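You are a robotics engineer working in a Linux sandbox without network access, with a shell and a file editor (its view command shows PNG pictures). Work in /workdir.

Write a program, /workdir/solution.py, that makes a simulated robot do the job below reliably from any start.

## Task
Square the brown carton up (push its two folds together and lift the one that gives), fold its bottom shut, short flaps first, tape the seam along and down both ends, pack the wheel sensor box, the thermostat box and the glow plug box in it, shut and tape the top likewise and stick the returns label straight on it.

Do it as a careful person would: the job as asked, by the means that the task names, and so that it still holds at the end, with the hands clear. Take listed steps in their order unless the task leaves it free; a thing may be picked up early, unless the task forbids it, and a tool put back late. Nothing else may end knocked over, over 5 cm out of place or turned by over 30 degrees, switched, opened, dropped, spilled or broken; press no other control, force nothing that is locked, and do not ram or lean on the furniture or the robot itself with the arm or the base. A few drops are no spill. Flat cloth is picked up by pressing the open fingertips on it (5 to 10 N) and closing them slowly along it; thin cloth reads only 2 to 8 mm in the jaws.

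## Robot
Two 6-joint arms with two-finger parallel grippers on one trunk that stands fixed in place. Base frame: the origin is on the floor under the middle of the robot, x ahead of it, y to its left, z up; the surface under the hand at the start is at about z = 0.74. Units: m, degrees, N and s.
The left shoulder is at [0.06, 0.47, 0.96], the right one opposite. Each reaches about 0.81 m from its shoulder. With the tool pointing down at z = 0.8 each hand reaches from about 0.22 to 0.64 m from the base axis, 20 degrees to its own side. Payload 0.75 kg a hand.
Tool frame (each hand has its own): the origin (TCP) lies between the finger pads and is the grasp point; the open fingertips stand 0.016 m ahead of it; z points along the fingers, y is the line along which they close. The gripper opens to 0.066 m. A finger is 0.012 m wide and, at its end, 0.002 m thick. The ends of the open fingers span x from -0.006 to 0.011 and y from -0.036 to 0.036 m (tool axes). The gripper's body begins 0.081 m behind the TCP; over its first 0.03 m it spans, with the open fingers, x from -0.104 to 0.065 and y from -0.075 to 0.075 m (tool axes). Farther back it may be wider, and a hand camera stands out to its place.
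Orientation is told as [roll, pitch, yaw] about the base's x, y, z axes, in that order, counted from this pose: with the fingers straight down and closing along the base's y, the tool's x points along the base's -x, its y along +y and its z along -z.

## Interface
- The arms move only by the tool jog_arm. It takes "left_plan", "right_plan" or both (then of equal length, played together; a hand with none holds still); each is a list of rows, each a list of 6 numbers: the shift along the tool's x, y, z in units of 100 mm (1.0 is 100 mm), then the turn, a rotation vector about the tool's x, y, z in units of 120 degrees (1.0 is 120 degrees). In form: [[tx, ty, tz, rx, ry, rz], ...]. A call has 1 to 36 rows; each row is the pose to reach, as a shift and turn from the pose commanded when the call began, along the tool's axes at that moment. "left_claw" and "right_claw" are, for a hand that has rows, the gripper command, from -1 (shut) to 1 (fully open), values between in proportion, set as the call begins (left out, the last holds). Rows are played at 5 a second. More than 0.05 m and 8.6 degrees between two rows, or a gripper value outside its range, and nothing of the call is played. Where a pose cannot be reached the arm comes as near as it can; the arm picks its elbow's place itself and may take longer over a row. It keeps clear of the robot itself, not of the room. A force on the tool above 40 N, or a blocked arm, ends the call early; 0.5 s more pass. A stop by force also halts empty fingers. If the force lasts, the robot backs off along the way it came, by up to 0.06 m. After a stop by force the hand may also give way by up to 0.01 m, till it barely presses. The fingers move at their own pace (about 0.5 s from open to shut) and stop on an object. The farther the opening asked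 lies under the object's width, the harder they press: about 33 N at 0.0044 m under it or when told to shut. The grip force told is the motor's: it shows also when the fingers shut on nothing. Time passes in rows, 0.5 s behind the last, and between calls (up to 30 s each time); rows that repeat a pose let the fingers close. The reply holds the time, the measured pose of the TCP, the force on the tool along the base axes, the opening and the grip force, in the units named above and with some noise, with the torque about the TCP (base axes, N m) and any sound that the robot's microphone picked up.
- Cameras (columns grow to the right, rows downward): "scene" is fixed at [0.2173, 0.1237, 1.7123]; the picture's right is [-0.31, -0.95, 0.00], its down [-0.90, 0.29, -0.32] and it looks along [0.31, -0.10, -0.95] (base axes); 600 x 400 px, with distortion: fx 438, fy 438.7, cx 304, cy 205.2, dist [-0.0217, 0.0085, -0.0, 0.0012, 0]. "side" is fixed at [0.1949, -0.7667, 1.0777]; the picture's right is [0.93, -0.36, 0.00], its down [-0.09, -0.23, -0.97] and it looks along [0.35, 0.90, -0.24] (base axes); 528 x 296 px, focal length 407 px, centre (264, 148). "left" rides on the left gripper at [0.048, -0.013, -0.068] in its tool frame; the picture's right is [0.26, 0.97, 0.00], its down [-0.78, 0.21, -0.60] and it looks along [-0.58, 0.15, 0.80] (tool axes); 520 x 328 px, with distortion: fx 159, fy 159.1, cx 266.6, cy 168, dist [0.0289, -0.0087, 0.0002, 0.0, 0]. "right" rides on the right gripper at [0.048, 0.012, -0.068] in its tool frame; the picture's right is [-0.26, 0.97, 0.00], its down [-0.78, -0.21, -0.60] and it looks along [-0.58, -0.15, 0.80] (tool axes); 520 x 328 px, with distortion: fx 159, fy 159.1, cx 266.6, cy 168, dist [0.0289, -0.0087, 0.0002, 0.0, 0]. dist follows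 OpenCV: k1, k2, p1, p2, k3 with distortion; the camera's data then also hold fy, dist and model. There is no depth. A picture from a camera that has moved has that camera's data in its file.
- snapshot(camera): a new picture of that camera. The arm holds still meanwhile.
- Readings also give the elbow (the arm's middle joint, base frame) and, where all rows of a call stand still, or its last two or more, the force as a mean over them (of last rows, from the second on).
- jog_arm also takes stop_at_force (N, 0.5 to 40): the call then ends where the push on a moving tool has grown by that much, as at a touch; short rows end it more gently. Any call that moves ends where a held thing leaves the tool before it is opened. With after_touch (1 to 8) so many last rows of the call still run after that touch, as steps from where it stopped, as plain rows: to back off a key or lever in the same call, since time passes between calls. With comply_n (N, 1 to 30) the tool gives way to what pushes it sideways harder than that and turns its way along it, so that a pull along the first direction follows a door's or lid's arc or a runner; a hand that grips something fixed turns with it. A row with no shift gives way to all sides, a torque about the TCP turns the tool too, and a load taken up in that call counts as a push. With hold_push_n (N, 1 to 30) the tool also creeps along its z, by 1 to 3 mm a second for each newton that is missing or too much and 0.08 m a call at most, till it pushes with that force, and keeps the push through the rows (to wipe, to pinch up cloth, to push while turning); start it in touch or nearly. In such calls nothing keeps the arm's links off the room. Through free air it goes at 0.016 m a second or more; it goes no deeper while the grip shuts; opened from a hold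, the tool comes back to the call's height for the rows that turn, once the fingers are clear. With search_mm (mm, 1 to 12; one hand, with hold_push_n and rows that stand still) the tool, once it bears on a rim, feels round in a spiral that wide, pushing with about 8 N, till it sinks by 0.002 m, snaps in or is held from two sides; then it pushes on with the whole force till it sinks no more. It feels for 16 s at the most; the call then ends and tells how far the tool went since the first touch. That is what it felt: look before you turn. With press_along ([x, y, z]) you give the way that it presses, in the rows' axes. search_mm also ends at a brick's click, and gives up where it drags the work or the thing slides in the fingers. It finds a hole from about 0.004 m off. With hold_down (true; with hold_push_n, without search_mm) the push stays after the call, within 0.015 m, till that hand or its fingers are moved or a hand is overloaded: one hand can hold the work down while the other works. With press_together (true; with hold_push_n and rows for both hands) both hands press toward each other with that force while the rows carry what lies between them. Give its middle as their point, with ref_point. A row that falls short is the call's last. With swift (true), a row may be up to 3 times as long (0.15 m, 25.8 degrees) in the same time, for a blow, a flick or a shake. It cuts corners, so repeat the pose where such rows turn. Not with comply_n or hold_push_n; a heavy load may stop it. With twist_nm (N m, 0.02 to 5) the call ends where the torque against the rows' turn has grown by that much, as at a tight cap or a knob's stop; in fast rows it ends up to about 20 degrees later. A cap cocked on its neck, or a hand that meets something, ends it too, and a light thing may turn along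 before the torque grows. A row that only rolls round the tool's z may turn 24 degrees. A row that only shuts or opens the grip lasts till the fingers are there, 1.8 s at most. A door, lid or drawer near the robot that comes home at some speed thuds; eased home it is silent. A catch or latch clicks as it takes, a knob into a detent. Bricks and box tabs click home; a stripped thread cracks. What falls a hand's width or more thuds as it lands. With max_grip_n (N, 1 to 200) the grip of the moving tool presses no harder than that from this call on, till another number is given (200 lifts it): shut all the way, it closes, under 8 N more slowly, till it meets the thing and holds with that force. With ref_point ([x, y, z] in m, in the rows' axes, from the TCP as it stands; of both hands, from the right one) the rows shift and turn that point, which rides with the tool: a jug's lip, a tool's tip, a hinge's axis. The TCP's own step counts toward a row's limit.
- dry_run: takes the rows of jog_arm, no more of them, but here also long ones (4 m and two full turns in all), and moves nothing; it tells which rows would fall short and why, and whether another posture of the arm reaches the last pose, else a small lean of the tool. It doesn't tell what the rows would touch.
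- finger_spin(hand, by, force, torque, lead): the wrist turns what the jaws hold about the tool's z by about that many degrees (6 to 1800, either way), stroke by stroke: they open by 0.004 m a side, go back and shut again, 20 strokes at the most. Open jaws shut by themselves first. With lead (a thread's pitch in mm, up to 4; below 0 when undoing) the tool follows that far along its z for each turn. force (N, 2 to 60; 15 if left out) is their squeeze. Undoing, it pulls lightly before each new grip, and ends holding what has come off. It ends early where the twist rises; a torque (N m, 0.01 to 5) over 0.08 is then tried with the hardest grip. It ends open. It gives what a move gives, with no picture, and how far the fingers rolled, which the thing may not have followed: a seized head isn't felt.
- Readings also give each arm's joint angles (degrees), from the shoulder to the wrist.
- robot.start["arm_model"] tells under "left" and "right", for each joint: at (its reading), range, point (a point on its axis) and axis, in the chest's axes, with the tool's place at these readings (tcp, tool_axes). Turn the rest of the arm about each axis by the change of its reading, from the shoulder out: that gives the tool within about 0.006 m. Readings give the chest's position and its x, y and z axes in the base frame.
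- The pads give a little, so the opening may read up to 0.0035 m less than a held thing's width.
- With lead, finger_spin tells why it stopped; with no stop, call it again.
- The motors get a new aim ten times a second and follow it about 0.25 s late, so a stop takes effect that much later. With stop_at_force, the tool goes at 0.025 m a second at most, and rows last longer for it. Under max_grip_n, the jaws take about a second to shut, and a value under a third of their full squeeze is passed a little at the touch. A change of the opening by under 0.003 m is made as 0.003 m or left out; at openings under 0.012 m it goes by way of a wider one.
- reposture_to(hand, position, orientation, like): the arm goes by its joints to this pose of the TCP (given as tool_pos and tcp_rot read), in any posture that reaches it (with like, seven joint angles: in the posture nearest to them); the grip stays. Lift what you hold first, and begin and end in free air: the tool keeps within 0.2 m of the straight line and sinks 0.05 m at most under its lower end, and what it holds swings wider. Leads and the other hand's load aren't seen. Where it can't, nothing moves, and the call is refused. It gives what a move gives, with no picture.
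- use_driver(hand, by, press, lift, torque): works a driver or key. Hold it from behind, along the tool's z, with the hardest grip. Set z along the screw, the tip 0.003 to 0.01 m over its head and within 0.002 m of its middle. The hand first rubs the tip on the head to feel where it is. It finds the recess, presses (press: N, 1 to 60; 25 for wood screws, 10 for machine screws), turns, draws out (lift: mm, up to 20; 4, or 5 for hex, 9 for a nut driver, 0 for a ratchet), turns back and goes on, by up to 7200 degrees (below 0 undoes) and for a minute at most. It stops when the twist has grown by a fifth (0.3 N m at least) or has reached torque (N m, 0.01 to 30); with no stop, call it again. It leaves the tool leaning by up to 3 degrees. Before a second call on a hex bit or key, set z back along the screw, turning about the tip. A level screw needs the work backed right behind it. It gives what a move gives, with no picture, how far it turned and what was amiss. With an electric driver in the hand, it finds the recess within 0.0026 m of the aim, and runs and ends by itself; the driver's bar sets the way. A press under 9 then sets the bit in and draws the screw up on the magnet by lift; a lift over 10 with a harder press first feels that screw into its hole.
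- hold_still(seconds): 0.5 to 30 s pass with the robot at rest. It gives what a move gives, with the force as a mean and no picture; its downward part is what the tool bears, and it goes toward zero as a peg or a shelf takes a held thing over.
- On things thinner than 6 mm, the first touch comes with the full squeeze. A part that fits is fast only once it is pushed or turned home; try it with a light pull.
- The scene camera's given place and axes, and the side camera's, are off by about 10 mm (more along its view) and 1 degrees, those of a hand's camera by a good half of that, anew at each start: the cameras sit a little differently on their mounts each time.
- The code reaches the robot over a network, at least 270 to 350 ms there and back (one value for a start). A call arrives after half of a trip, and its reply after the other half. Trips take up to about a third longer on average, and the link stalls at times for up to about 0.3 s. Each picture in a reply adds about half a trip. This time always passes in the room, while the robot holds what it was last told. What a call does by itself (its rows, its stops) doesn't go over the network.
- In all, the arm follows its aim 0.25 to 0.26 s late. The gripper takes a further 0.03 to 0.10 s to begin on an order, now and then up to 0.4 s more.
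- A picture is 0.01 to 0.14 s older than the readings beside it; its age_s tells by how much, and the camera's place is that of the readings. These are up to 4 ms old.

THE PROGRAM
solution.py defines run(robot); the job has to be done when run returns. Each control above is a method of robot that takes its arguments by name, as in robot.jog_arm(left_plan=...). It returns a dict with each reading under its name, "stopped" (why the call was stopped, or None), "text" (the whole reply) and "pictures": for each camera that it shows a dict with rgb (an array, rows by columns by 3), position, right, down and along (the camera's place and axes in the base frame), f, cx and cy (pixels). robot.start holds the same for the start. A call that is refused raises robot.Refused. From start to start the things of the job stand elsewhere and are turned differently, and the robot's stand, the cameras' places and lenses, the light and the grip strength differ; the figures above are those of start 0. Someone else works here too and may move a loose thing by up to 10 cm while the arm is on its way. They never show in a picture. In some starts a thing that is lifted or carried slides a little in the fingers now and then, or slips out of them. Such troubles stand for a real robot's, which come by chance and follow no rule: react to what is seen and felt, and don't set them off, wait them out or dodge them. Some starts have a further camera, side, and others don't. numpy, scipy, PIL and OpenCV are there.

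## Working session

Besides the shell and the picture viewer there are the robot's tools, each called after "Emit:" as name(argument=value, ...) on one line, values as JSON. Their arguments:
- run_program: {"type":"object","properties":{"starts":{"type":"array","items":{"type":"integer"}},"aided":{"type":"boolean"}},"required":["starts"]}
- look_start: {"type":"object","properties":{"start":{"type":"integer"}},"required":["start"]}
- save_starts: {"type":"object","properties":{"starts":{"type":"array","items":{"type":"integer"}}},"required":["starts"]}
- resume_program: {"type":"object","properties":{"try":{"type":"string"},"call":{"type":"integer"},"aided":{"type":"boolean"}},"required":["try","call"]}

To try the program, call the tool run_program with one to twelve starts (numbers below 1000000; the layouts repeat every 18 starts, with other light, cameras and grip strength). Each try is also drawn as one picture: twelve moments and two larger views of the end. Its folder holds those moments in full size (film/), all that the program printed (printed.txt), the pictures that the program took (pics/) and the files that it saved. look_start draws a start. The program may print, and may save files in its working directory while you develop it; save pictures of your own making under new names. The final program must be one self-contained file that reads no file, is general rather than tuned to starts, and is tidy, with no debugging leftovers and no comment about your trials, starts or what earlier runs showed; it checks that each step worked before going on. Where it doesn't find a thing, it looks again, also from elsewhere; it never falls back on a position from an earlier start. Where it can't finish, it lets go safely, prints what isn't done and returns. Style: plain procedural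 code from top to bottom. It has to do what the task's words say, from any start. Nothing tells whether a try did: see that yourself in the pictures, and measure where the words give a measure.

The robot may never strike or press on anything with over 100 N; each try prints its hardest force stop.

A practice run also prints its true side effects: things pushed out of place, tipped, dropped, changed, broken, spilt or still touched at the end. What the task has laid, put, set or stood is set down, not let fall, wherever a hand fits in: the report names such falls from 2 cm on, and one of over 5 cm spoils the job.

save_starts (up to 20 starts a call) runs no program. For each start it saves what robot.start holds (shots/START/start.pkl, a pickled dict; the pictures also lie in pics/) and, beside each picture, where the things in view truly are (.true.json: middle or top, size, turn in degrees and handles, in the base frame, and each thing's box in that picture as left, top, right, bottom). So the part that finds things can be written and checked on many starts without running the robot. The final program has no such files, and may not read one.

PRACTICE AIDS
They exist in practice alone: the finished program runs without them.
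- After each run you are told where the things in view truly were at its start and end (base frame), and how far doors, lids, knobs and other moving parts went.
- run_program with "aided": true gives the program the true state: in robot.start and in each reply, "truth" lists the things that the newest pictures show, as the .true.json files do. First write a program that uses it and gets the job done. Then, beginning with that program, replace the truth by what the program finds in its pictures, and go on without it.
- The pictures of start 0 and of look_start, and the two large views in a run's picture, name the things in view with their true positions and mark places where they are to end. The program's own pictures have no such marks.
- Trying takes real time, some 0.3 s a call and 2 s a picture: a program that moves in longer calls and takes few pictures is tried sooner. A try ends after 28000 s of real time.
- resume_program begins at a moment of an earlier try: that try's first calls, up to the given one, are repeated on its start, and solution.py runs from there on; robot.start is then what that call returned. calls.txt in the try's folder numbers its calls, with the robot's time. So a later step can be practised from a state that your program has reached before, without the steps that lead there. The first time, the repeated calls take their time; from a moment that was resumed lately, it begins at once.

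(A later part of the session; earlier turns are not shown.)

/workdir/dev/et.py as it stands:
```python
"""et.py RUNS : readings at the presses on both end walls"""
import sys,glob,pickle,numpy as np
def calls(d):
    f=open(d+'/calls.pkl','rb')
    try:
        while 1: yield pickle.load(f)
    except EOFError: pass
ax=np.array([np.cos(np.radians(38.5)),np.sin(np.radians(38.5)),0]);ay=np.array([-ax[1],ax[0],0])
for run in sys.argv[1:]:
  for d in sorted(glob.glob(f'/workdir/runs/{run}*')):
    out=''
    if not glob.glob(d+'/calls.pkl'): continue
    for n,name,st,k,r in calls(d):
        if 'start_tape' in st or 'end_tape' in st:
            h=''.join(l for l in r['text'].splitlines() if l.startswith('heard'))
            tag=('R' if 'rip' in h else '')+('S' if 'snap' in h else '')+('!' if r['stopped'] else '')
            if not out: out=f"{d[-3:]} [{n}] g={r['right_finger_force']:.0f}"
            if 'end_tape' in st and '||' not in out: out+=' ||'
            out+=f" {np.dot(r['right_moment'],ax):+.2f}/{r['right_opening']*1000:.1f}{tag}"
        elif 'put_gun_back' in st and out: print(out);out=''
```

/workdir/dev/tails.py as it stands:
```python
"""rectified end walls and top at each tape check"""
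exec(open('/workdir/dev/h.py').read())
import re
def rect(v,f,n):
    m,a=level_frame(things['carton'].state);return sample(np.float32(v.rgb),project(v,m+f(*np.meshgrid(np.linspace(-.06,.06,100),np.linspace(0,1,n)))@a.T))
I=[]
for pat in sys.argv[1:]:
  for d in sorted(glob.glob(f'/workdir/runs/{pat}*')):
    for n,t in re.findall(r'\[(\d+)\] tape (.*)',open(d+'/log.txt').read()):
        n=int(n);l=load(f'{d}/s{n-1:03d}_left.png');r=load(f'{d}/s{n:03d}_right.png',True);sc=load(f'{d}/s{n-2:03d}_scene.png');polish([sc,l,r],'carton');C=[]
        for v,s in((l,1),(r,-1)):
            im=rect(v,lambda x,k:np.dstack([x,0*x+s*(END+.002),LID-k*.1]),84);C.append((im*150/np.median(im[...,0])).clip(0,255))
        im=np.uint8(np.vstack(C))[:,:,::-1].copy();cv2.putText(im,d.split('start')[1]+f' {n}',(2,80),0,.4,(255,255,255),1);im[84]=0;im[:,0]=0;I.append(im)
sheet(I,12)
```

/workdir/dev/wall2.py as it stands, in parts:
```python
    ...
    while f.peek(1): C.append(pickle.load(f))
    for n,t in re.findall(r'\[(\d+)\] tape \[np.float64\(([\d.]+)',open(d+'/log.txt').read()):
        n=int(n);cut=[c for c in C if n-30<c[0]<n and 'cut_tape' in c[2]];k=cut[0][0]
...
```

Emit:
run_program(starts=[520,312,285,294,286,293,303,512,518,605], aided=true)

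```text
start 520: the program ran to its end; ended at 1245 s after 460 calls; force stops 0; side effects: none; picture: runs/149_start520/film.png
truly, at the start (base frame, m): brown carton middle [0.48, 0.065, 0.742], turned -90.0 degrees; wheel sensor box middle [0.377, 0.229, 0.758], turned 0.0 degrees; brown carton inside top [0.435, 0.065, 0.828], turned -90.0 degrees; thermostat box middle [0.437, 0.324, 0.76], turned -152.0 degrees; glow plug box middle [0.59, 0.281, 0.754], turned -174.0 degrees; returns label middle [0.405, -0.33, 0.815], turned -90.0 degrees; brown carton left bottom flap middle [0.39, 0.1, 0.749], turned to 0.0 degrees (shut 90.0, open 0.0); brown carton left wall middle [0.48, 0.1, 0.749], turned to 2.0 degrees (shut 90.0, open 0.0); brown carton back bottom flap middle [0.386, -0.105, 0.752], turned to 0.0 degrees (shut 90.0, open 0.0); brown carton front bottom flap middle [0.386, 0.065, 0.742], turned to 0.0 degrees (shut 90.0, open 0.0); brown carton left top flap middle [0.57, 0.1, 0.749], turned to 0.0 degrees (shut 90.0, open 0.0); brown carton back wall middle [0.48, -0.105, 0.752], turned to 178.0 degrees (shut 90.0, open 0.0); brown carton front top flap middle [0.574, 0.065, 0.742], turned to 0.0 degrees (shut 90.0, open 0.0); label feeder middle [0.431, -0.33, 0.777], turned -90.0 degrees; brown carton back top flap middle [0.574, -0.105, 0.752], turned to 0.0 degrees (shut 90.0, open 0.0); brown carton right top flap middle [0.57, -0.14, 0.745], turned to -0.0 degrees (shut 90.0, open 0.0)
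truly, at the end (base frame, m): brown carton middle [0.498, 0.006, 0.792], turned -50.0 degrees; wheel sensor box middle [0.393, -0.088, 0.765], turned -49.0 degrees; brown carton inside top [0.432, -0.05, 0.748], turned -50.0 degrees; thermostat box middle [0.47, -0.014, 0.765], turned 130.0 degrees; glow plug box middle [0.43, -0.05, 0.761], turned 131.0 degrees; returns label middle [0.405, -0.33, 0.815], turned -90.0 degrees; brown carton right wall middle [0.512, -0.145, 0.792], turned to 87.9 degrees (shut 90.0, open 0.0); brown carton left wall middle [0.355, 0.041, 0.792], turned to 87.9 degrees (shut 90.0, open 0.0); brown carton right top flap middle [0.483, -0.113, 0.839], turned to 90.0 degrees (shut 90.0, open 0.0); brown carton left top flap middle [0.384, 0.009, 0.837], turned to 93.0 degrees (shut 90.0, open 0.0); brown carton left bottom flap middle [0.384, 0.009, 0.745], turned to 89.7 degrees (shut 90.0, open 0.0); brown carton back top flap middle [0.402, -0.082, 0.843], turned to 90.2 degrees (shut 90.0, open 0.0); brown carton front top flap middle [0.465, -0.022, 0.843], turned to 90.2 degrees (shut 90.0, open 0.0); brown carton back wall middle [0.369, -0.11, 0.792], turned to 92.1 degrees (shut 90.0, open 0.0); brown carton back bottom flap middle [0.402, -0.082, 0.742], turned to 90.0 degrees (shut 90.0, open 0.0); brown carton front bottom flap middle [0.465, -0.022, 0.742], turned to 90.0 degrees (shut 90.0, open 0.0)
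truly, parts that move: brown carton left bottom flap turns from 90 (shut) to 0 (open) degrees: 0 at the start, -1.7 to 152.3 on the way, 89.7 at the end; brown carton left wall turns from 90 (shut) to 0 (open) degrees: 2 at the start, 2 to 135 on the way, 87.9 at the end; brown carton back bottom flap turns from 90 (shut) to 0 (open) degrees: 0 at the start, -0.7 to 90.3 on the way, 90 at the end; brown carton front bottom flap turns from 90 (shut) to 0 (open) degrees: 0 at the start, -3.9 to 90.3 on the way, 90 at the end; brown carton left top flap turns from 90 (shut) to 0 (open) degrees: 0 at the start, -0.6 to 153 on the way, 93 at the end; brown carton back wall turns from 90 (shut) to 0 (open) degrees: 178 at the start, 45 to 178 on the way, 92.1 at the end; brown carton front top flap turns from 90 (shut) to 0 (open) degrees: 0 at the start, -0.5 to 90.3 on the way, 90.2 at the end; brown carton back top flap turns from 90 (shut) to 0 (open) degrees: 0 at the start, -3.2 to 90.3 on the way, 90.2 at the end
[460] The carton is packed, taped and labelled.

start 312: the program ran to its end; ended at 1298 s after 496 calls; force stops 0; side effects: none; picture: runs/149_start312/film.png
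truly, at the start (base frame, m): brown carton middle [0.431, 0.033, 0.742], turned -82.0 degrees; wheel sensor box middle [0.364, 0.289, 0.758], turned 73.0 degrees; brown carton inside top [0.387, 0.027, 0.828], turned -82.0 degrees; thermostat box middle [0.494, 0.258, 0.76], turned -63.0 degrees; glow plug box middle [0.68, 0.249, 0.754], turned 13.0 degrees; returns label middle [0.43, -0.346, 0.815], turned -77.0 degrees; brown carton back bottom flap middle [0.361, -0.148, 0.752], turned to 0.0 degrees (shut 90.0, open 0.0); brown carton back wall middle [0.454, -0.136, 0.752], turned to 178.0 degrees (shut 90.0, open 0.0); brown carton front bottom flap middle [0.339, 0.02, 0.742], turned to 0.0 degrees (shut 90.0, open 0.0); brown carton left bottom flap middle [0.338, 0.055, 0.749], turned to 0.0 degrees (shut 90.0, open 0.0); brown carton left wall middle [0.427, 0.067, 0.749], turned to 2.0 degrees (shut 90.0, open 0.0); brown carton back top flap middle [0.547, -0.123, 0.752], turned to 0.0 degrees (shut 90.0, open 0.0); brown carton front top flap middle [0.524, 0.045, 0.742], turned to 0.0 degrees (shut 90.0, open 0.0); brown carton left top flap middle [0.516, 0.08, 0.749], turned to 0.0 degrees (shut 90.0, open 0.0); label feeder middle [0.455, -0.34, 0.777], turned -77.0 degrees; carton leaflet middle [0.745, -0.025, 0.873], turned -96.0 degrees
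truly, at the end (base frame, m): brown carton middle [0.499, 0.011, 0.792], turned -49.0 degrees; wheel sensor box middle [0.394, -0.082, 0.765], turned -49.0 degrees; brown carton inside top [0.433, -0.046, 0.748], turned -49.0 degrees; thermostat box middle [0.473, -0.01, 0.765], turned -50.0 degrees; glow plug box middle [0.434, -0.049, 0.761], turned -50.0 degrees; returns label middle [0.43, -0.346, 0.815], turned -77.0 degrees; brown carton right top flap middle [0.485, -0.108, 0.839], turned to 90.0 degrees (shut 90.0, open 0.0); brown carton right wall middle [0.514, -0.14, 0.792], turned to 88.0 degrees (shut 90.0, open 0.0); brown carton left wall middle [0.355, 0.044, 0.792], turned to 88.0 degrees (shut 90.0, open 0.0); brown carton left top flap middle [0.385, 0.013, 0.837], turned to 93.0 degrees (shut 90.0, open 0.0); brown carton left bottom flap middle [0.385, 0.013, 0.745], turned to 89.7 degrees (shut 90.0, open 0.0); brown carton back top flap middle [0.404, -0.078, 0.843], turned to 90.2 degrees (shut 90.0, open 0.0); brown carton front top flap middle [0.466, -0.017, 0.843], turned to 90.2 degrees (shut 90.0, open 0.0); brown carton back wall middle [0.371, -0.107, 0.792], turned to 92.0 degrees (shut 90.0, open 0.0); brown carton back bottom flap middle [0.404, -0.078, 0.742], turned to 90.0 degrees (shut 90.0, open 0.0); brown carton front bottom flap middle [0.466, -0.017, 0.742], turned to 90.0 degrees (shut 90.0, open 0.0)
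truly, parts that move: brown carton back bottom flap turns from 90 (shut) to 0 (open) degrees: 0 at the start, -1.4 to 90.3 on the way, 90 at the end; brown carton back wall turns from 90 (shut) to 0 (open) degrees: 178 at the start, 45.1 to 178 on the way, 92 at the end; brown carton front bottom flap turns from 90 (shut) to 0 (open) degrees: 0 at the start, -2.1 to 90.3 on the way, 90 at the end; brown carton left bottom flap turns from 90 (shut) to 0 (open) degrees: 0 at the start, -1.4 to 152.9 on the way, 89.7 at the end; brown carton left wall turns from 90 (shut) to 0 (open) degrees: 2 at the start, 2 to 135 on the way, 88 at the end; brown carton back top flap turns from 90 (shut) to 0 (open) degrees: 0 at the start, -3.5 to 90.3 on the way, 90.2 at the end; brown carton front top flap turns from 90 (shut) to 0 (open) degrees: 0 at the start, -1.4 to 90.3 on the way, 90.2 at the end; brown carton left top flap turns from 90 (shut) to 0 (open) degrees: 0 at the start, -1.8 to 152.7 on the way, 93 at the end
[496] The carton is packed, taped and labelled.

start 285: the program ran to its end; ended at 1204 s after 448 calls; force stops 0; side effects: none; picture: runs/149_start285/film.png
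truly, at the start (base frame, m): brown carton middle [0.48, 0.065, 0.742], turned -90.0 degrees; wheel sensor box middle [0.404, 0.362, 0.758], turned 173.0 degrees; brown carton inside top [0.435, 0.065, 0.828], turned -90.0 degrees; thermostat box middle [0.462, 0.237, 0.76], turned 87.0 degrees; glow plug box middle [0.627, 0.277, 0.754], turned -83.0 degrees; returns label middle [0.405, -0.33, 0.815], turned -90.0 degrees; brown carton back bottom flap middle [0.386, -0.105, 0.752], turned to 0.0 degrees (shut 90.0, open 0.0); brown carton right bottom flap middle [0.39, -0.14, 0.745], turned to -0.0 degrees (shut 90.0, open 0.0); brown carton back wall middle [0.48, -0.105, 0.752], turned to 178.0 degrees (shut 90.0, open 0.0); brown carton front bottom flap middle [0.386, 0.065, 0.742], turned to 0.0 degrees (shut 90.0, open 0.0); brown carton left bottom flap middle [0.39, 0.1, 0.749], turned to 0.0 degrees (shut 90.0, open 0.0); brown carton left wall middle [0.48, 0.1, 0.749], turned to 2.0 degrees (shut 90.0, open 0.0); label feeder middle [0.431, -0.33, 0.777], turned -90.0 degrees; brown carton back top flap middle [0.574, -0.105, 0.752], turned to 0.0 degrees (shut 90.0, open 0.0); brown carton right top flap middle [0.57, -0.14, 0.745], turned to -0.0 degrees (shut 90.0, open 0.0); brown carton left top flap middle [0.57, 0.1, 0.749], turned to 0.0 degrees (shut 90.0, open 0.0)
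truly, at the end (base frame, m): brown carton middle [0.492, -0.003, 0.792], turned -52.0 degrees; wheel sensor box middle [0.38, -0.091, 0.765], turned 127.0 degrees; brown carton inside top [0.423, -0.056, 0.748], turned -52.0 degrees; thermostat box middle [0.462, -0.021, 0.765], turned 127.0 degrees; glow plug box middle [0.424, -0.06, 0.761], turned -53.0 degrees; returns label middle [0.405, -0.33, 0.815], turned -90.0 degrees; brown carton right wall middle [0.499, -0.155, 0.792], turned to 87.8 degrees (shut 90.0, open 0.0); brown carton left wall middle [0.35, 0.038, 0.792], turned to 87.8 degrees (shut 90.0, open 0.0); brown carton right top flap middle [0.472, -0.122, 0.839], turned to 90.2 degrees (shut 90.0, open 0.0); brown carton left top flap middle [0.378, 0.004, 0.837], turned to 92.7 degrees (shut 90.0, open 0.0); brown carton right bottom flap middle [0.472, -0.122, 0.745], turned to 89.7 degrees (shut 90.0, open 0.0); brown carton left bottom flap middle [0.378, 0.004, 0.745], turned to 89.7 degrees (shut 90.0, open 0.0); brown carton back top flap middle [0.392, -0.088, 0.843], turned to 90.2 degrees (shut 90.0, open 0.0); brown carton front top flap middle [0.458, -0.03, 0.843], turned to 90.3 degrees (shut 90.0, open 0.0); brown carton back wall middle [0.358, -0.114, 0.792], turned to 92.2 degrees (shut 90.0, open 0.0); label feeder middle [0.431, -0.33, 0.777], turned -90.0 degrees
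truly, parts that move: brown carton back bottom flap turns from 90 (shut) to 0 (open) degrees: 0 at the start, 0 to 90.3 on the way, 90 at the end; brown carton right bottom flap turns from 90 (shut) to 0 (open) degrees: -0 at the start, -1 to 146.3 on the way, 89.7 at the end; brown carton back wall turns from 90 (shut) to 0 (open) degrees: 178 at the start, 45.1 to 178 on the way, 92.2 at the end; brown carton front bottom flap turns from 90 (shut) to 0 (open) degrees: 0 at the start, -0.6 to 90.3 on the way, 90 at the end; brown carton left bottom flap turns from 90 (shut) to 0 (open) degrees: 0 at the start, -2.7 to 152.9 on the way, 89.7 at the end; brown carton left wall turns from 90 (shut) to 0 (open) degrees: 2 at the start, 2 to 134.9 on the way, 87.8 at the end; brown carton back top flap turns from 90 (shut) to 0 (open) degrees: 0 at the start, -2.9 to 90.3 on the way, 90.2 at the end; brown carton right top flap turns from 90 (shut) to 0 (open) degrees: -0 at the start, -1 to 146.4 on the way, 90.2 at the end
[448] The carton is packed, taped and labelled.

start 294: the program ran to its end; ended at 1226 s after 463 calls; force stops 0; side effects: none; picture: runs/149_start294/film.png
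truly, at the start (base frame, m): brown carton middle [0.431, 0.033, 0.742], turned -82.0 degrees; wheel sensor box middle [0.364, 0.289, 0.758], turned 73.0 degrees; brown carton inside top [0.387, 0.027, 0.828], turned -82.0 degrees; thermostat box middle [0.494, 0.258, 0.76], turned -63.0 degrees; glow plug box middle [0.68, 0.249, 0.754], turned 13.0 degrees; returns label middle [0.43, -0.346, 0.815], turned -77.0 degrees; brown carton back bottom flap middle [0.361, -0.148, 0.752], turned to 0.0 degrees (shut 90.0, open 0.0); brown carton back wall middle [0.454, -0.136, 0.752], turned to 178.0 degrees (shut 90.0, open 0.0); brown carton front bottom flap middle [0.339, 0.02, 0.742], turned to 0.0 degrees (shut 90.0, open 0.0); brown carton left bottom flap middle [0.338, 0.055, 0.749], turned to 0.0 degrees (shut 90.0, open 0.0); brown carton left wall middle [0.427, 0.067, 0.749], turned to 2.0 degrees (shut 90.0, open 0.0); brown carton back top flap middle [0.547, -0.123, 0.752], turned to 0.0 degrees (shut 90.0, open 0.0); brown carton left top flap middle [0.516, 0.08, 0.749], turned to 0.0 degrees (shut 90.0, open 0.0); label feeder middle [0.455, -0.34, 0.777], turned -77.0 degrees; brown carton front top flap middle [0.524, 0.045, 0.742], turned to 0.0 degrees (shut 90.0, open 0.0); carton leaflet middle [0.745, -0.025, 0.873], turned -96.0 degrees
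truly, at the end (base frame, m): brown carton middle [0.498, 0.01, 0.792], turned -50.0 degrees; wheel sensor box middle [0.392, -0.081, 0.765], turned -49.0 degrees; brown carton inside top [0.432, -0.046, 0.748], turned -50.0 degrees; thermostat box middle [0.47, -0.01, 0.765], turned -49.0 degrees; glow plug box middle [0.432, -0.049, 0.761], turned -50.0 degrees; returns label middle [0.43, -0.346, 0.815], turned -77.0 degrees; brown carton right wall middle [0.512, -0.141, 0.792], turned to 87.8 degrees (shut 90.0, open 0.0); brown carton left wall middle [0.355, 0.045, 0.792], turned to 87.8 degrees (shut 90.0, open 0.0); brown carton right top flap middle [0.483, -0.109, 0.839], turned to 89.9 degrees (shut 90.0, open 0.0); brown carton left top flap middle [0.384, 0.013, 0.839], turned to 90.5 degrees (shut 90.0, open 0.0); brown carton left bottom flap middle [0.384, 0.013, 0.745], turned to 89.7 degrees (shut 90.0, open 0.0); brown carton back top flap middle [0.402, -0.078, 0.843], turned to 90.2 degrees (shut 90.0, open 0.0); brown carton front top flap middle [0.465, -0.017, 0.843], turned to 90.1 degrees (shut 90.0, open 0.0); brown carton back wall middle [0.369, -0.106, 0.792], turned to 92.2 degrees (shut 90.0, open 0.0); brown carton back bottom flap middle [0.402, -0.078, 0.742], turned to 90.0 degrees (shut 90.0, open 0.0); label feeder middle [0.455, -0.34, 0.777], turned -77.0 degrees
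truly, parts that move: brown carton back bottom flap turns from 90 (shut) to 0 (open) degrees: 0 at the start, -1 to 90.3 on the way, 90 at the end; brown carton back wall turns from 90 (shut) to 0 (open) degrees: 178 at the start, 46 to 178 on the way, 92.2 at the end; brown carton front bottom flap turns from 90 (shut) to 0 (open) degrees: 0 at the start, -2.2 to 90.3 on the way, 90 at the end; brown carton left bottom flap turns from 90 (shut) to 0 (open) degrees: 0 at the start, -1.3 to 152.7 on the way, 89.7 at the end; brown carton left wall turns from 90 (shut) to 0 (open) degrees: 2 at the start, 2 to 134 on the way, 87.8 at the end; brown carton back top flap turns from 90 (shut) to 0 (open) degrees: 0 at the start, -3.4 to 90.3 on the way, 90.2 at the end; brown carton left top flap turns from 90 (shut) to 0 (open) degrees: 0 at the start, -0.9 to 148.5 on the way, 90.5 at the end; brown carton front top flap turns from 90 (shut) to 0 (open) degrees: 0 at the start, -1.4 to 90.2 on the way, 90.1 at the end
[463] The carton is packed, taped and labelled.

start 286: the program ran to its end; ended at 1279 s after 469 calls; force stops 0; side effects: none; picture: runs/149_start286/film.png
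truly, at the start (base frame, m): wheel sensor box middle [0.377, 0.229, 0.758], turned 0.0 degrees; brown carton inside top [0.435, 0.065, 0.828], turned -90.0 degrees; thermostat box middle [0.437, 0.324, 0.76], turned -152.0 degrees; glow plug box middle [0.59, 0.281, 0.754], turned -174.0 degrees; returns label middle [0.405, -0.33, 0.815], turned -90.0 degrees; brown carton back bottom flap middle [0.386, -0.105, 0.752], turned to 0.0 degrees (shut 90.0, open 0.0); brown carton front bottom flap middle [0.386, 0.065, 0.742], turned to 0.0 degrees (shut 90.0, open 0.0); brown carton left bottom flap middle [0.39, 0.1, 0.749], turned to 0.0 degrees (shut 90.0, open 0.0); brown carton back wall middle [0.48, -0.105, 0.752], turned to 178.0 degrees (shut 90.0, open 0.0); brown carton left wall middle [0.48, 0.1, 0.749], turned to 2.0 degrees (shut 90.0, open 0.0); brown carton left top flap middle [0.57, 0.1, 0.749], turned to 0.0 degrees (shut 90.0, open 0.0); brown carton back top flap middle [0.574, -0.105, 0.752], turned to 0.0 degrees (shut 90.0, open 0.0); brown carton front top flap middle [0.574, 0.065, 0.742], turned to 0.0 degrees (shut 90.0, open 0.0); label feeder middle [0.431, -0.33, 0.777], turned -90.0 degrees; brown carton right top flap middle [0.57, -0.14, 0.745], turned to -0.0 degrees (shut 90.0, open 0.0)
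truly, at the end (base frame, m): brown carton middle [0.494, 0.01, 0.792], turned -49.0 degrees; wheel sensor box middle [0.391, -0.088, 0.765], turned -49.0 degrees; brown carton inside top [0.429, -0.047, 0.748], turned -49.0 degrees; thermostat box middle [0.467, -0.012, 0.765], turned 131.0 degrees; glow plug box middle [0.429, -0.049, 0.761], turned 131.0 degrees; returns label middle [0.405, -0.33, 0.815], turned -90.0 degrees; brown carton right wall middle [0.51, -0.141, 0.792], turned to 87.8 degrees (shut 90.0, open 0.0); brown carton left wall middle [0.35, 0.043, 0.792], turned to 87.8 degrees (shut 90.0, open 0.0); brown carton right top flap middle [0.481, -0.11, 0.839], turned to 90.0 degrees (shut 90.0, open 0.0); brown carton left top flap middle [0.38, 0.011, 0.837], turned to 92.9 degrees (shut 90.0, open 0.0); brown carton left bottom flap middle [0.38, 0.011, 0.745], turned to 89.7 degrees (shut 90.0, open 0.0); brown carton back top flap middle [0.4, -0.08, 0.843], turned to 90.2 degrees (shut 90.0, open 0.0); brown carton front top flap middle [0.461, -0.018, 0.843], turned to 90.2 degrees (shut 90.0, open 0.0); brown carton back wall middle [0.367, -0.108, 0.792], turned to 92.2 degrees (shut 90.0, open 0.0); brown carton back bottom flap middle [0.4, -0.08, 0.742], turned to 90.0 degrees (shut 90.0, open 0.0); brown carton front bottom flap middle [0.461, -0.018, 0.742], turned to 90.0 degrees (shut 90.0, open 0.0)
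truly, parts that move: brown carton back bottom flap turns from 90 (shut) to 0 (open) degrees: 0 at the start, -0.5 to 90.3 on the way, 90 at the end; brown carton front bottom flap turns from 90 (shut) to 0 (open) degrees: 0 at the start, -1.9 to 90.3 on the way, 90 at the end; brown carton left bottom flap turns from 90 (shut) to 0 (open) degrees: 0 at the start, -1.8 to 152.5 on the way, 89.7 at the end; brown carton back wall turns from 90 (shut) to 0 (open) degrees: 178 at the start, 45.3 to 178 on the way, 92.2 at the end; brown carton left wall turns from 90 (shut) to 0 (open) degrees: 2 at the start, 2 to 134.7 on the way, 87.8 at the end; brown carton left top flap turns from 90 (shut) to 0 (open) degrees: 0 at the start, -0.9 to 152.4 on the way, 92.9 at the end; brown carton back top flap turns from 90 (shut) to 0 (open) degrees: 0 at the start, -3.5 to 90.3 on the way, 90.2 at the end; brown carton front top flap turns from 90 (shut) to 0 (open) degrees: 0 at the start, -0.3 to 90.3 on the way, 90.2 at the end
[469] The carton is packed, taped and labelled.

start 293: the program ran to its end; ended at 1321 s after 481 calls; force stops 0; side effects: none; picture: runs/149_start293/film.png
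truly, at the start (base frame, m): wheel sensor box middle [0.377, 0.348, 0.758], turned -92.0 degrees; brown carton inside top [0.435, 0.065, 0.828], turned -90.0 degrees; thermostat box middle [0.494, 0.237, 0.76], turned -141.0 degrees; glow plug box middle [0.607, 0.357, 0.754], turned -140.0 degrees; returns label middle [0.405, -0.33, 0.815], turned -90.0 degrees; brown carton back bottom flap middle [0.386, -0.105, 0.752], turned to 0.0 degrees (shut 90.0, open 0.0); brown carton left bottom flap middle [0.39, 0.1, 0.749], turned to 0.0 degrees (shut 90.0, open 0.0); brown carton back wall middle [0.48, -0.105, 0.752], turned to 178.0 degrees (shut 90.0, open 0.0); brown carton front bottom flap middle [0.386, 0.065, 0.742], turned to 0.0 degrees (shut 90.0, open 0.0); brown carton left wall middle [0.48, 0.1, 0.749], turned to 2.0 degrees (shut 90.0, open 0.0); label feeder middle [0.431, -0.33, 0.777], turned -90.0 degrees; brown carton back top flap middle [0.574, -0.105, 0.752], turned to 0.0 degrees (shut 90.0, open 0.0); brown carton left top flap middle [0.57, 0.1, 0.749], turned to 0.0 degrees (shut 90.0, open 0.0); brown carton right top flap middle [0.57, -0.14, 0.745], turned to -0.0 degrees (shut 90.0, open 0.0); brown carton front top flap middle [0.574, 0.065, 0.742], turned to 0.0 degrees (shut 90.0, open 0.0)
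truly, at the end (base frame, m): brown carton middle [0.485, -0.003, 0.792], turned -51.0 degrees; wheel sensor box middle [0.374, -0.097, 0.765], turned -51.0 degrees; brown carton inside top [0.418, -0.057, 0.748], turned -51.0 degrees; thermostat box middle [0.459, -0.021, 0.765], turned 126.0 degrees; glow plug box middle [0.416, -0.06, 0.761], turned 130.0 degrees; returns label middle [0.405, -0.33, 0.815], turned -90.0 degrees; brown carton right wall middle [0.496, -0.154, 0.792], turned to 87.9 degrees (shut 90.0, open 0.0); brown carton right top flap middle [0.468, -0.122, 0.839], turned to 90.0 degrees (shut 90.0, open 0.0); brown carton left wall middle [0.343, 0.035, 0.792], turned to 87.9 degrees (shut 90.0, open 0.0); brown carton left top flap middle [0.371, 0.002, 0.839], turned to 90.0 degrees (shut 90.0, open 0.0); brown carton left bottom flap middle [0.371, 0.002, 0.745], turned to 89.7 degrees (shut 90.0, open 0.0); brown carton back top flap middle [0.388, -0.09, 0.843], turned to 90.2 degrees (shut 90.0, open 0.0); brown carton front top flap middle [0.452, -0.03, 0.843], turned to 90.2 degrees (shut 90.0, open 0.0); brown carton back wall middle [0.354, -0.117, 0.792], turned to 92.1 degrees (shut 90.0, open 0.0); label feeder middle [0.431, -0.33, 0.777], turned -90.0 degrees; brown carton back bottom flap middle [0.388, -0.09, 0.742], turned to 90.0 degrees (shut 90.0, open 0.0)
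truly, parts that move: brown carton back bottom flap turns from 90 (shut) to 0 (open) degrees: 0 at the start, 0 to 90.3 on the way, 90 at the end; brown carton left bottom flap turns from 90 (shut) to 0 (open) degrees: 0 at the start, -1.5 to 153.2 on the way, 89.7 at the end; brown carton back wall turns from 90 (shut) to 0 (open) degrees: 178 at the start, 46.4 to 178 on the way, 92.1 at the end; brown carton front bottom flap turns from 90 (shut) to 0 (open) degrees: 0 at the start, 0 to 90.3 on the way, 90 at the end; brown carton left wall turns from 90 (shut) to 0 (open) degrees: 2 at the start, 2 to 133.6 on the way, 87.9 at the end; brown carton back top flap turns from 90 (shut) to 0 (open) degrees: 0 at the start, -3.6 to 90.3 on the way, 90.2 at the end; brown carton left top flap turns from 90 (shut) to 0 (open) degrees: 0 at the start, -1 to 147.1 on the way, 90 at the end; brown carton right top flap turns from 90 (shut) to 0 (open) degrees: -0 at the start, -0.9 to 146.7 on the way, 90 at the end
[481] The carton is packed, taped and labelled.

start 303: the program ran to its end; ended at 1515 s after 560 calls; force stops 0; side effects: none; picture: runs/149_start303/film.png
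truly, at the start (base frame, m): wheel sensor box middle [0.404, 0.362, 0.758], turned 173.0 degrees; brown carton inside top [0.435, 0.065, 0.828], turned -90.0 degrees; thermostat box middle [0.462, 0.237, 0.76], turned 87.0 degrees; glow plug box middle [0.627, 0.277, 0.754], turned -83.0 degrees; returns label middle [0.405, -0.33, 0.815], turned -90.0 degrees; brown carton left bottom flap middle [0.39, 0.1, 0.749], turned to 0.0 degrees (shut 90.0, open 0.0); brown carton back bottom flap middle [0.386, -0.105, 0.752], turned to 0.0 degrees (shut 90.0, open 0.0); brown carton front bottom flap middle [0.386, 0.065, 0.742], turned to 0.0 degrees (shut 90.0, open 0.0); brown carton left wall middle [0.48, 0.1, 0.749], turned to 2.0 degrees (shut 90.0, open 0.0); brown carton back wall middle [0.48, -0.105, 0.752], turned to 178.0 degrees (shut 90.0, open 0.0); brown carton left top flap middle [0.57, 0.1, 0.749], turned to 0.0 degrees (shut 90.0, open 0.0); brown carton front top flap middle [0.574, 0.065, 0.742], turned to 0.0 degrees (shut 90.0, open 0.0); brown carton back top flap middle [0.574, -0.105, 0.752], turned to 0.0 degrees (shut 90.0, open 0.0); label feeder middle [0.431, -0.33, 0.777], turned -90.0 degrees
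truly, at the end (base frame, m): brown carton middle [0.505, 0.007, 0.792], turned -48.0 degrees; returns label middle [0.405, -0.33, 0.815], turned -90.0 degrees; brown carton right wall middle [0.525, -0.144, 0.792], turned to 87.8 degrees (shut 90.0, open 0.0); brown carton left wall middle [0.361, 0.037, 0.792], turned to 87.8 degrees (shut 90.0, open 0.0); brown carton right top flap middle [0.495, -0.113, 0.839], turned to 90.0 degrees (shut 90.0, open 0.0); brown carton left top flap middle [0.391, 0.006, 0.837], turned to 92.7 degrees (shut 90.0, open 0.0); brown carton back top flap middle [0.413, -0.085, 0.843], turned to 90.2 degrees (shut 90.0, open 0.0); brown carton front top flap middle [0.473, -0.022, 0.843], turned to 90.2 degrees (shut 90.0, open 0.0); brown carton back wall middle [0.381, -0.114, 0.792], turned to 92.2 degrees (shut 90.0, open 0.0); label feeder middle [0.431, -0.33, 0.777], turned -90.0 degrees; red tape gun middle [0.623, -0.427, 0.769], turned -99.0 degrees; carton leaflet middle [0.849, -0.04, 0.873], turned -90.0 degrees
truly, parts that move: brown carton left bottom flap turns from 90 (shut) to 0 (open) degrees: 0 at the start, -1.9 to 149.6 on the way, 89.7 at the end; brown carton back bottom flap turns from 90 (shut) to 0 (open) degrees: 0 at the start, 0 to 90.3 on the way, 90 at the end; brown carton front bottom flap turns from 90 (shut) to 0 (open) degrees: 0 at the start, 0 to 90.3 on the way, 90 at the end; brown carton left wall turns from 90 (shut) to 0 (open) degrees: 2 at the start, 2 to 135 on the way, 87.8 at the end; brown carton back wall turns from 90 (shut) to 0 (open) degrees: 178 at the start, 45 to 178 on the way, 92.2 at the end; brown carton left top flap turns from 90 (shut) to 0 (open) degrees: 0 at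 the start, -0.1 to 152.3 on the way, 92.7 at the end; brown carton front top flap turns from 90 (shut) to 0 (open) degrees: 0 at the start, -1.1 to 90.3 on the way, 90.2 at the end; brown carton back top flap turns from 90 (shut) to 0 (open) degrees: 0 at the start, -3.2 to 90.3 on the way, 90.2 at the end
[477] Trouble while shutting and taping the top: the tape does not lie all along the seam and down both ends.
[560] The carton is packed, taped and labelled.

start 512: the program ran to its end; ended at 1150 s after 437 calls; force stops 0; side effects: none; picture: runs/149_start512/film.png
truly, at the start (base frame, m): brown carton middle [0.473, 0.172, 0.742], turned -88.0 degrees; wheel sensor box middle [0.354, 0.37, 0.758], turned -91.0 degrees; brown carton inside top [0.429, 0.17, 0.828], turned -88.0 degrees; thermostat box middle [0.605, 0.369, 0.76], turned 118.0 degrees; glow plug box middle [0.477, 0.395, 0.754], turned 152.0 degrees; returns label middle [0.416, -0.338, 0.815], turned -116.0 degrees; brown carton back bottom flap middle [0.384, -0.001, 0.752], turned to 0.0 degrees (shut 90.0, open 0.0); brown carton right bottom flap middle [0.389, -0.036, 0.745], turned to -0.0 degrees (shut 90.0, open 0.0); brown carton front bottom flap middle [0.379, 0.169, 0.742], turned to 0.0 degrees (shut 90.0, open 0.0); brown carton back wall middle [0.478, 0.002, 0.752], turned to 178.0 degrees (shut 90.0, open 0.0); brown carton left bottom flap middle [0.382, 0.204, 0.749], turned to 0.0 degrees (shut 90.0, open 0.0); brown carton left wall middle [0.472, 0.207, 0.749], turned to 2.0 degrees (shut 90.0, open 0.0); brown carton left top flap middle [0.562, 0.209, 0.749], turned to 0.0 degrees (shut 90.0, open 0.0); brown carton back top flap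 middle [0.572, 0.005, 0.752], turned to 0.0 degrees (shut 90.0, open 0.0); brown carton front top flap middle [0.567, 0.174, 0.742], turned to 0.0 degrees (shut 90.0, open 0.0); label feeder middle [0.439, -0.35, 0.777], turned -116.0 degrees
truly, at the end (base frame, m): brown carton middle [0.509, 0.01, 0.792], turned -52.0 degrees; wheel sensor box middle [0.401, -0.079, 0.765], turned 127.0 degrees; brown carton inside top [0.44, -0.044, 0.748], turned -52.0 degrees; thermostat box middle [0.483, -0.017, 0.765], turned 127.0 degrees; glow plug box middle [0.44, -0.047, 0.761], turned 127.0 degrees; returns label middle [0.416, -0.338, 0.815], turned -116.0 degrees; brown carton right wall middle [0.518, -0.142, 0.792], turned to 87.8 degrees (shut 90.0, open 0.0); brown carton right top flap middle [0.49, -0.109, 0.839], turned to 90.0 degrees (shut 90.0, open 0.0); brown carton left wall middle [0.367, 0.05, 0.792], turned to 87.8 degrees (shut 90.0, open 0.0); brown carton left top flap middle [0.395, 0.017, 0.837], turned to 93.0 degrees (shut 90.0, open 0.0); brown carton right bottom flap middle [0.49, -0.109, 0.745], turned to 89.7 degrees (shut 90.0, open 0.0); brown carton left bottom flap middle [0.395, 0.017, 0.745], turned to 89.7 degrees (shut 90.0, open 0.0); brown carton back top flap middle [0.41, -0.075, 0.843], turned to 90.2 degrees (shut 90.0, open 0.0); brown carton front top flap middle [0.475, -0.017, 0.843], turned to 90.2 degrees (shut 90.0, open 0.0); brown carton back wall middle [0.376, -0.102, 0.792], turned to 92.2 degrees (shut 90.0, open 0.0); brown carton back bottom flap middle [0.41, -0.075, 0.742], turned to 90.0 degrees (shut 90.0, open 0.0)
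truly, parts that move: brown carton back bottom flap turns from 90 (shut) to 0 (open) degrees: 0 at the start, 0 to 90.3 on the way, 90 at the end; brown carton right bottom flap turns from 90 (shut) to 0 (open) degrees: -0 at the start, -0.3 to 147.2 on the way, 89.7 at the end; brown carton front bottom flap turns from 90 (shut) to 0 (open) degrees: 0 at the start, 0 to 90.3 on the way, 90 at the end; brown carton back wall turns from 90 (shut) to 0 (open) degrees: 178 at the start, 45.1 to 178 on the way, 92.2 at the end; brown carton left bottom flap turns from 90 (shut) to 0 (open) degrees: 0 at the start, -0.7 to 152.7 on the way, 89.7 at the end; brown carton left wall turns from 90 (shut) to 0 (open) degrees: 2 at the start, 2 to 134.9 on the way, 87.8 at the end; brown carton left top flap turns from 90 (shut) to 0 (open) degrees: 0 at the start, 0 to 152.6 on the way, 93 at the end; brown carton back top flap turns from 90 (shut) to 0 (open) degrees: 0 at the start, -3.1 to 90.3 on the way, 90.2 at the end
[437] The carton is packed, taped and labelled.

start 518: the program ran to its end; ended at 1261 s after 479 calls; force stops 0; side effects: none; picture: runs/149_start518/film.png
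truly, at the start (base frame, m): brown carton middle [0.471, 0.049, 0.742], turned -95.0 degrees; wheel sensor box middle [0.401, 0.359, 0.758], turned -11.0 degrees; brown carton inside top [0.427, 0.053, 0.828], turned -95.0 degrees; thermostat box middle [0.42, 0.247, 0.76], turned 171.0 degrees; glow plug box middle [0.532, 0.361, 0.754], turned -124.0 degrees; returns label middle [0.415, -0.321, 0.815], turned -92.0 degrees; brown carton back bottom flap middle [0.362, -0.112, 0.752], turned to 0.0 degrees (shut 90.0, open 0.0); brown carton front bottom flap middle [0.378, 0.058, 0.742], turned to 0.0 degrees (shut 90.0, open 0.0); brown carton right bottom flap middle [0.362, -0.147, 0.745], turned to -0.0 degrees (shut 90.0, open 0.0); brown carton left bottom flap middle [0.385, 0.092, 0.749], turned to 0.0 degrees (shut 90.0, open 0.0); brown carton back wall middle [0.455, -0.12, 0.752], turned to 178.0 degrees (shut 90.0, open 0.0); brown carton left wall middle [0.475, 0.084, 0.749], turned to 2.0 degrees (shut 90.0, open 0.0); brown carton back top flap middle [0.549, -0.129, 0.752], turned to 0.0 degrees (shut 90.0, open 0.0); brown carton front top flap middle [0.565, 0.04, 0.742], turned to 0.0 degrees (shut 90.0, open 0.0); brown carton left top flap middle [0.564, 0.075, 0.749], turned to 0.0 degrees (shut 90.0, open 0.0); label feeder middle [0.441, -0.322, 0.777], turned -92.0 degrees
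truly, at the end (base frame, m): brown carton middle [0.502, 0.001, 0.792], turned -51.0 degrees; wheel sensor box middle [0.395, -0.09, 0.765], turned -49.0 degrees; brown carton inside top [0.435, -0.053, 0.748], turned -51.0 degrees; thermostat box middle [0.473, -0.017, 0.765], turned 128.0 degrees; glow plug box middle [0.434, -0.057, 0.761], turned 129.0 degrees; returns label middle [0.415, -0.321, 0.815], turned -92.0 degrees; brown carton right wall middle [0.513, -0.151, 0.792], turned to 87.9 degrees (shut 90.0, open 0.0); brown carton left wall middle [0.36, 0.039, 0.792], turned to 87.9 degrees (shut 90.0, open 0.0); brown carton right top flap middle [0.485, -0.118, 0.839], turned to 90.0 degrees (shut 90.0, open 0.0); brown carton left top flap middle [0.388, 0.006, 0.838], turned to 92.1 degrees (shut 90.0, open 0.0); brown carton right bottom flap middle [0.485, -0.118, 0.745], turned to 89.7 degrees (shut 90.0, open 0.0); brown carton left bottom flap middle [0.388, 0.006, 0.745], turned to 89.7 degrees (shut 90.0, open 0.0); brown carton back top flap middle [0.405, -0.086, 0.843], turned to 90.2 degrees (shut 90.0, open 0.0); brown carton front top flap middle [0.469, -0.026, 0.843], turned to 90.2 degrees (shut 90.0, open 0.0); brown carton back wall middle [0.371, -0.113, 0.792], turned to 92.1 degrees (shut 90.0, open 0.0); label feeder middle [0.441, -0.322, 0.777], turned -92.0 degrees
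truly, parts that move: brown carton back bottom flap turns from 90 (shut) to 0 (open) degrees: 0 at the start, 0 to 90.3 on the way, 90 at the end; brown carton front bottom flap turns from 90 (shut) to 0 (open) degrees: 0 at the start, -0.4 to 90.3 on the way, 90 at the end; brown carton right bottom flap turns from 90 (shut) to 0 (open) degrees: -0 at the start, -0 to 147.3 on the way, 89.7 at the end; brown carton left bottom flap turns from 90 (shut) to 0 (open) degrees: 0 at the start, 0 to 147.6 on the way, 89.7 at the end; brown carton back wall turns from 90 (shut) to 0 (open) degrees: 178 at the start, 45 to 178 on the way, 92.1 at the end; brown carton left wall turns from 90 (shut) to 0 (open) degrees: 2 at the start, 2 to 135 on the way, 87.9 at the end; brown carton back top flap turns from 90 (shut) to 0 (open) degrees: 0 at the start, -3.2 to 90.3 on the way, 90.2 at the end; brown carton front top flap turns from 90 (shut) to 0 (open) degrees: 0 at the start, 0 to 90.3 on the way, 90.2 at the end
[479] The carton is packed, taped and labelled.

start 605: the program ran to its end; ended at 1250 s after 462 calls; force stops 0; side effects: none; picture: runs/149_start605/film.png
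truly, at the start (base frame, m): brown carton middle [0.383, 0.058, 0.742], turned -67.0 degrees; wheel sensor box middle [0.275, 0.307, 0.758], turned -81.0 degrees; brown carton inside top [0.342, 0.041, 0.828], turned -67.0 degrees; thermostat box middle [0.401, 0.259, 0.76], turned -73.0 degrees; glow plug box middle [0.406, 0.43, 0.754], turned 145.0 degrees; returns label middle [0.309, -0.347, 0.815], turned -80.0 degrees; brown carton front bottom flap middle [0.296, 0.022, 0.742], turned to 0.0 degrees (shut 90.0, open 0.0); brown carton back bottom flap middle [0.362, -0.135, 0.752], turned to 0.0 degrees (shut 90.0, open 0.0); brown carton left bottom flap middle [0.286, 0.056, 0.749], turned to 0.0 degrees (shut 90.0, open 0.0); brown carton back wall middle [0.449, -0.099, 0.752], turned to 178.0 degrees (shut 90.0, open 0.0); brown carton left wall middle [0.369, 0.09, 0.749], turned to 2.0 degrees (shut 90.0, open 0.0); brown carton right wall middle [0.462, -0.131, 0.745], turned to 2.0 degrees (shut 90.0, open 0.0); brown carton front top flap middle [0.469, 0.094, 0.742], turned to 0.0 degrees (shut 90.0, open 0.0); brown carton left top flap middle [0.452, 0.125, 0.749], turned to 0.0 degrees (shut 90.0, open 0.0); brown carton back top flap middle [0.535, -0.062, 0.752], turned to 0.0 degrees (shut 90.0, open 0.0); label feeder middle [0.335, -0.343, 0.777], turned -80.0 degrees
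truly, at the end (base frame, m): wheel sensor box middle [0.391, -0.076, 0.765], turned -52.0 degrees; brown carton inside top [0.437, -0.042, 0.748], turned -53.0 degrees; thermostat box middle [0.484, -0.015, 0.765], turned -52.0 degrees; glow plug box middle [0.438, -0.046, 0.761], turned 128.0 degrees; returns label middle [0.309, -0.347, 0.815], turned -80.0 degrees; brown carton right wall middle [0.513, -0.141, 0.792], turned to 88.0 degrees (shut 90.0, open 0.0); brown carton left wall middle [0.364, 0.052, 0.792], turned to 88.0 degrees (shut 90.0, open 0.0); brown carton right top flap middle [0.485, -0.108, 0.839], turned to 90.0 degrees (shut 90.0, open 0.0); brown carton left top flap middle [0.392, 0.019, 0.837], turned to 93.3 degrees (shut 90.0, open 0.0); brown carton left bottom flap middle [0.392, 0.019, 0.745], turned to 89.7 degrees (shut 90.0, open 0.0); brown carton back top flap middle [0.406, -0.073, 0.843], turned to 90.2 degrees (shut 90.0, open 0.0); brown carton front top flap middle [0.472, -0.016, 0.843], turned to 90.2 degrees (shut 90.0, open 0.0); brown carton back wall middle [0.371, -0.099, 0.792], turned to 92.0 degrees (shut 90.0, open 0.0); brown carton back bottom flap middle [0.406, -0.073, 0.742], turned to 90.0 degrees (shut 90.0, open 0.0); brown carton front bottom flap middle [0.472, -0.016, 0.742], turned to 90.0 degrees (shut 90.0, open 0.0); label feeder middle [0.335, -0.343, 0.777], turned -80.0 degrees
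truly, parts that move: brown carton front bottom flap turns from 90 (shut) to 0 (open) degrees: 0 at the start, -0.3 to 90.3 on the way, 90 at the end; brown carton back bottom flap turns from 90 (shut) to 0 (open) degrees: 0 at the start, 0 to 90.3 on the way, 90 at the end; brown carton left bottom flap turns from 90 (shut) to 0 (open) degrees: 0 at the start, -0.4 to 147.7 on the way, 89.7 at the end; brown carton back wall turns from 90 (shut) to 0 (open) degrees: 178 at the start, 46.3 to 178 on the way, 92 at the end; brown carton left wall turns from 90 (shut) to 0 (open) degrees: 2 at the start, 2 to 133.7 on the way, 88 at the end; brown carton right wall turns from 90 (shut) to 0 (open) degrees: 2 at the start, 2 to 133.7 on the way, 88 at the end; brown carton front top flap turns from 90 (shut) to 0 (open) degrees: 0 at the start, 0 to 90.3 on the way, 90.2 at the end; brown carton left top flap turns from 90 (shut) to 0 (open) degrees: 0 at the start, -0.1 to 153.1 on the way, 93.3 at the end
[462] The carton is packed, taped and labelled.
```

```bash
cd /workdir; cp dev/solution_140.py solution.py; python3 dev/et.py 149; grep -E "in hand gun|^\[[0-9]+\] tape|draw_tape:(22[5-9]|23[0-3]).*heard" runs/149_start303/log.txt | sed 's/np.float64//g; s/seal:288>draw_tape://; s/>guide_roller:170//' | cut -c1-130 | sed -n 7,14p; python3 dev/tails.py 149
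```

```text
285 [185] g=21 +0.02/22.0 -0.85/27.2R || +0.31/21.7 +0.34/21.7 +0.72/25.3R +0.57/25.3 +0.62/25.3 +0.52/25.3S +0.22/24.8 +0.20/24.0
285 [410] g=21 +0.01/22.0 -0.85/27.0R || +0.29/22.0 +0.30/22.0 +0.76/26.0R +0.73/26.0 +0.70/26.0 +0.85/26.0S +0.25/24.5 +0.18/23.8
286 [163] g=23 +0.08/21.8 -0.91/26.5R || +0.29/21.8 +0.33/21.8 +0.80/25.2R +0.61/25.2 +0.60/25.2 +0.77/25.2S +0.15/24.7 +0.19/24.4
286 [431] g=23 +0.03/21.8 -0.91/26.3R || +0.30/21.8 +0.27/21.8 +0.85/25.0R +0.77/25.2 +0.74/25.2 +0.72/25.2S +0.18/24.7 +0.18/24.4
293 [162] g=27 +0.04/21.8 -1.02/25.2R || +0.25/21.8 +0.32/21.8 +0.67/24.1R +0.49/24.1 +0.63/24.1 +0.53/24.1 +0.79/24.1S +0.24/23.7 +0.16/22.9
293 [442] g=27 +0.09/21.8 -0.93/24.8R || +0.25/21.8 +0.31/21.8 +0.86/23.3R +0.85/23.3R +0.93/23.3 +0.96/23.7R +0.92/23.7S +0.24/23.7 +0.23/22.9
294 [161] g=21 +0.02/22.0 -0.86/26.9R || +0.29/21.7 +0.33/21.7 +0.62/24.8R +0.40/24.8 +0.50/24.8 +0.48/24.8 +0.69/24.8S +0.16/24.1 +0.18/23.8
294 [425] g=21 +0.04/22.0 -0.87/26.9R || +0.30/21.7 +0.28/21.7 +0.78/25.9R +0.79/25.9RS +0.70/25.9 +0.81/25.9S +0.19/25.2 +0.14/24.5
303 [185] g=24 +0.02/22.0 -0.90/25.6R || +0.26/21.6 +0.34/21.6 +0.76/24.0R +0.57/24.0 +0.77/24.0 +0.68/24.0S +0.29/24.0 +0.16/23.6
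303 [423] g=25 +0.04/22.0 -0.92/25.6R || +0.23/21.6 +0.33/21.6 +0.81/24.4 +0.70/24.4 +0.29/24.8 +0.35/24.8 +0.80/25.2 +0.73/25.2 +0.30/25.2S +0.37/25.2 +0.73/25.2 +0.90/25.2 +0.33/25.2 +1.07/25.6 +1.12/25.6 +1.10/25.6 +1.06/26.0 +1.10/26.4 +0.25/24.8 +0.16/24.0
303 [522] g=24 +0.06/22.0 -0.95/25.6R || +0.23/21.6 +0.34/21.6 +0.75/24.4R +0.71/24.4R +0.80/24.4 +0.74/24.4S +0.23/24.0 +0.15/23.6
312 [187] g=33 +0.04/21.8 -0.98/23.5R || +0.26/21.8 +0.29/21.8 +0.65/22.0R +0.61/22.0 +0.76/22.0 +0.78/22.0 +0.80/22.2S +0.22/22.2 +0.19/22.2
312 [458] g=33 +0.05/21.8 -1.08/23.3R || +0.24/21.8 +0.28/21.8 +0.78/22.2R +0.73/22.2 +0.81/22.2 +0.82/22.2S +0.24/22.2 +0.18/22.2
512 [164] g=33 +0.01/21.7 -0.95/23.5R || +0.29/21.7 +0.27/21.7 +0.63/22.0R +0.58/22.0 +0.77/22.0 +0.67/22.0 +0.77/22.0S +0.28/22.0 +0.20/22.0
512 [399] g=32 +0.01/21.7 -1.01/23.5R || +0.28/21.7 +0.28/21.7 +0.82/22.5R +0.88/22.5 +0.92/22.5 +0.91/22.5S +0.23/22.5 +0.21/22.2
518 [163] g=31 +0.01/21.8 -0.98/24.1R || +0.31/21.8 +0.28/21.8 +0.68/22.1R +0.60/22.1 +0.80/22.1 +0.79/22.1 +0.84/22.1S +0.20/22.1 +0.21/22.1
518 [440] g=30 +0.04/21.8 -1.07/24.4R || +0.27/21.8 +0.30/21.8 +0.93/23.0R +0.77/23.0 +0.84/23.0 +0.86/23.0 +0.93/23.2S +0.16/23.2 +0.18/23.0
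520 [160] g=31 +0.05/22.0 -0.82/23.8R || +0.23/22.0 +0.29/22.0 +0.66/22.3R +0.59/22.3 +0.77/22.3 +0.68/22.3 +0.93/22.3S +0.26/22.3 +0.25/22.3
520 [422] g=32 +0.06/22.0 -0.94/24.1R || +0.27/22.0 +0.28/22.0 +0.70/23.0R +0.80/23.0 +0.72/23.0 +0.86/23.0S +0.25/23.0 +0.19/22.7
605 [185] g=33 +0.03/21.8 -0.93/23.7R || +0.36/21.8 +0.30/21.8 +0.69/22.2R +0.66/22.2 +0.75/22.2 +0.82/22.2 +0.80/22.6S +0.20/22.2 +0.22/22.2
605 [424] g=33 +0.02/21.8 -0.89/23.7R || +0.24/21.8 +0.31/21.8 +0.72/22.6R +0.59/22.6 +0.74/22.6 +0.86/22.6S +0.20/22.6 +0.22/22.2
[422] in hand gun (3,0,-2) (-0,-1,-0)  true-est (-8,-8,-3) yaw 1 tilt 89
[428] in hand gun (4,-0,4) (-0,2,360)  true-est (-6,-9,-2) yaw 1 tilt 92
[429]   . 227 rF=(-3,-6,3) o=21.6 heard: rip, rip, rip
[433]   . 232 rF=(-4,-5,-1) o=21.6 heard: rip, rip, rip, rip
[436] in hand gun (-1,-0,-5) (0,-2,0)  true-est (-5,-8,1) yaw -5 tilt 86
[473] tape [(0.0), (1.0), (1.0)]
[488] tape [(0.0), (1.0), (1.0)]
[521] in hand gun (4,0,14) (-0,5,-0)  true-est (-6,-7,-1) yaw -3 tilt 96
```

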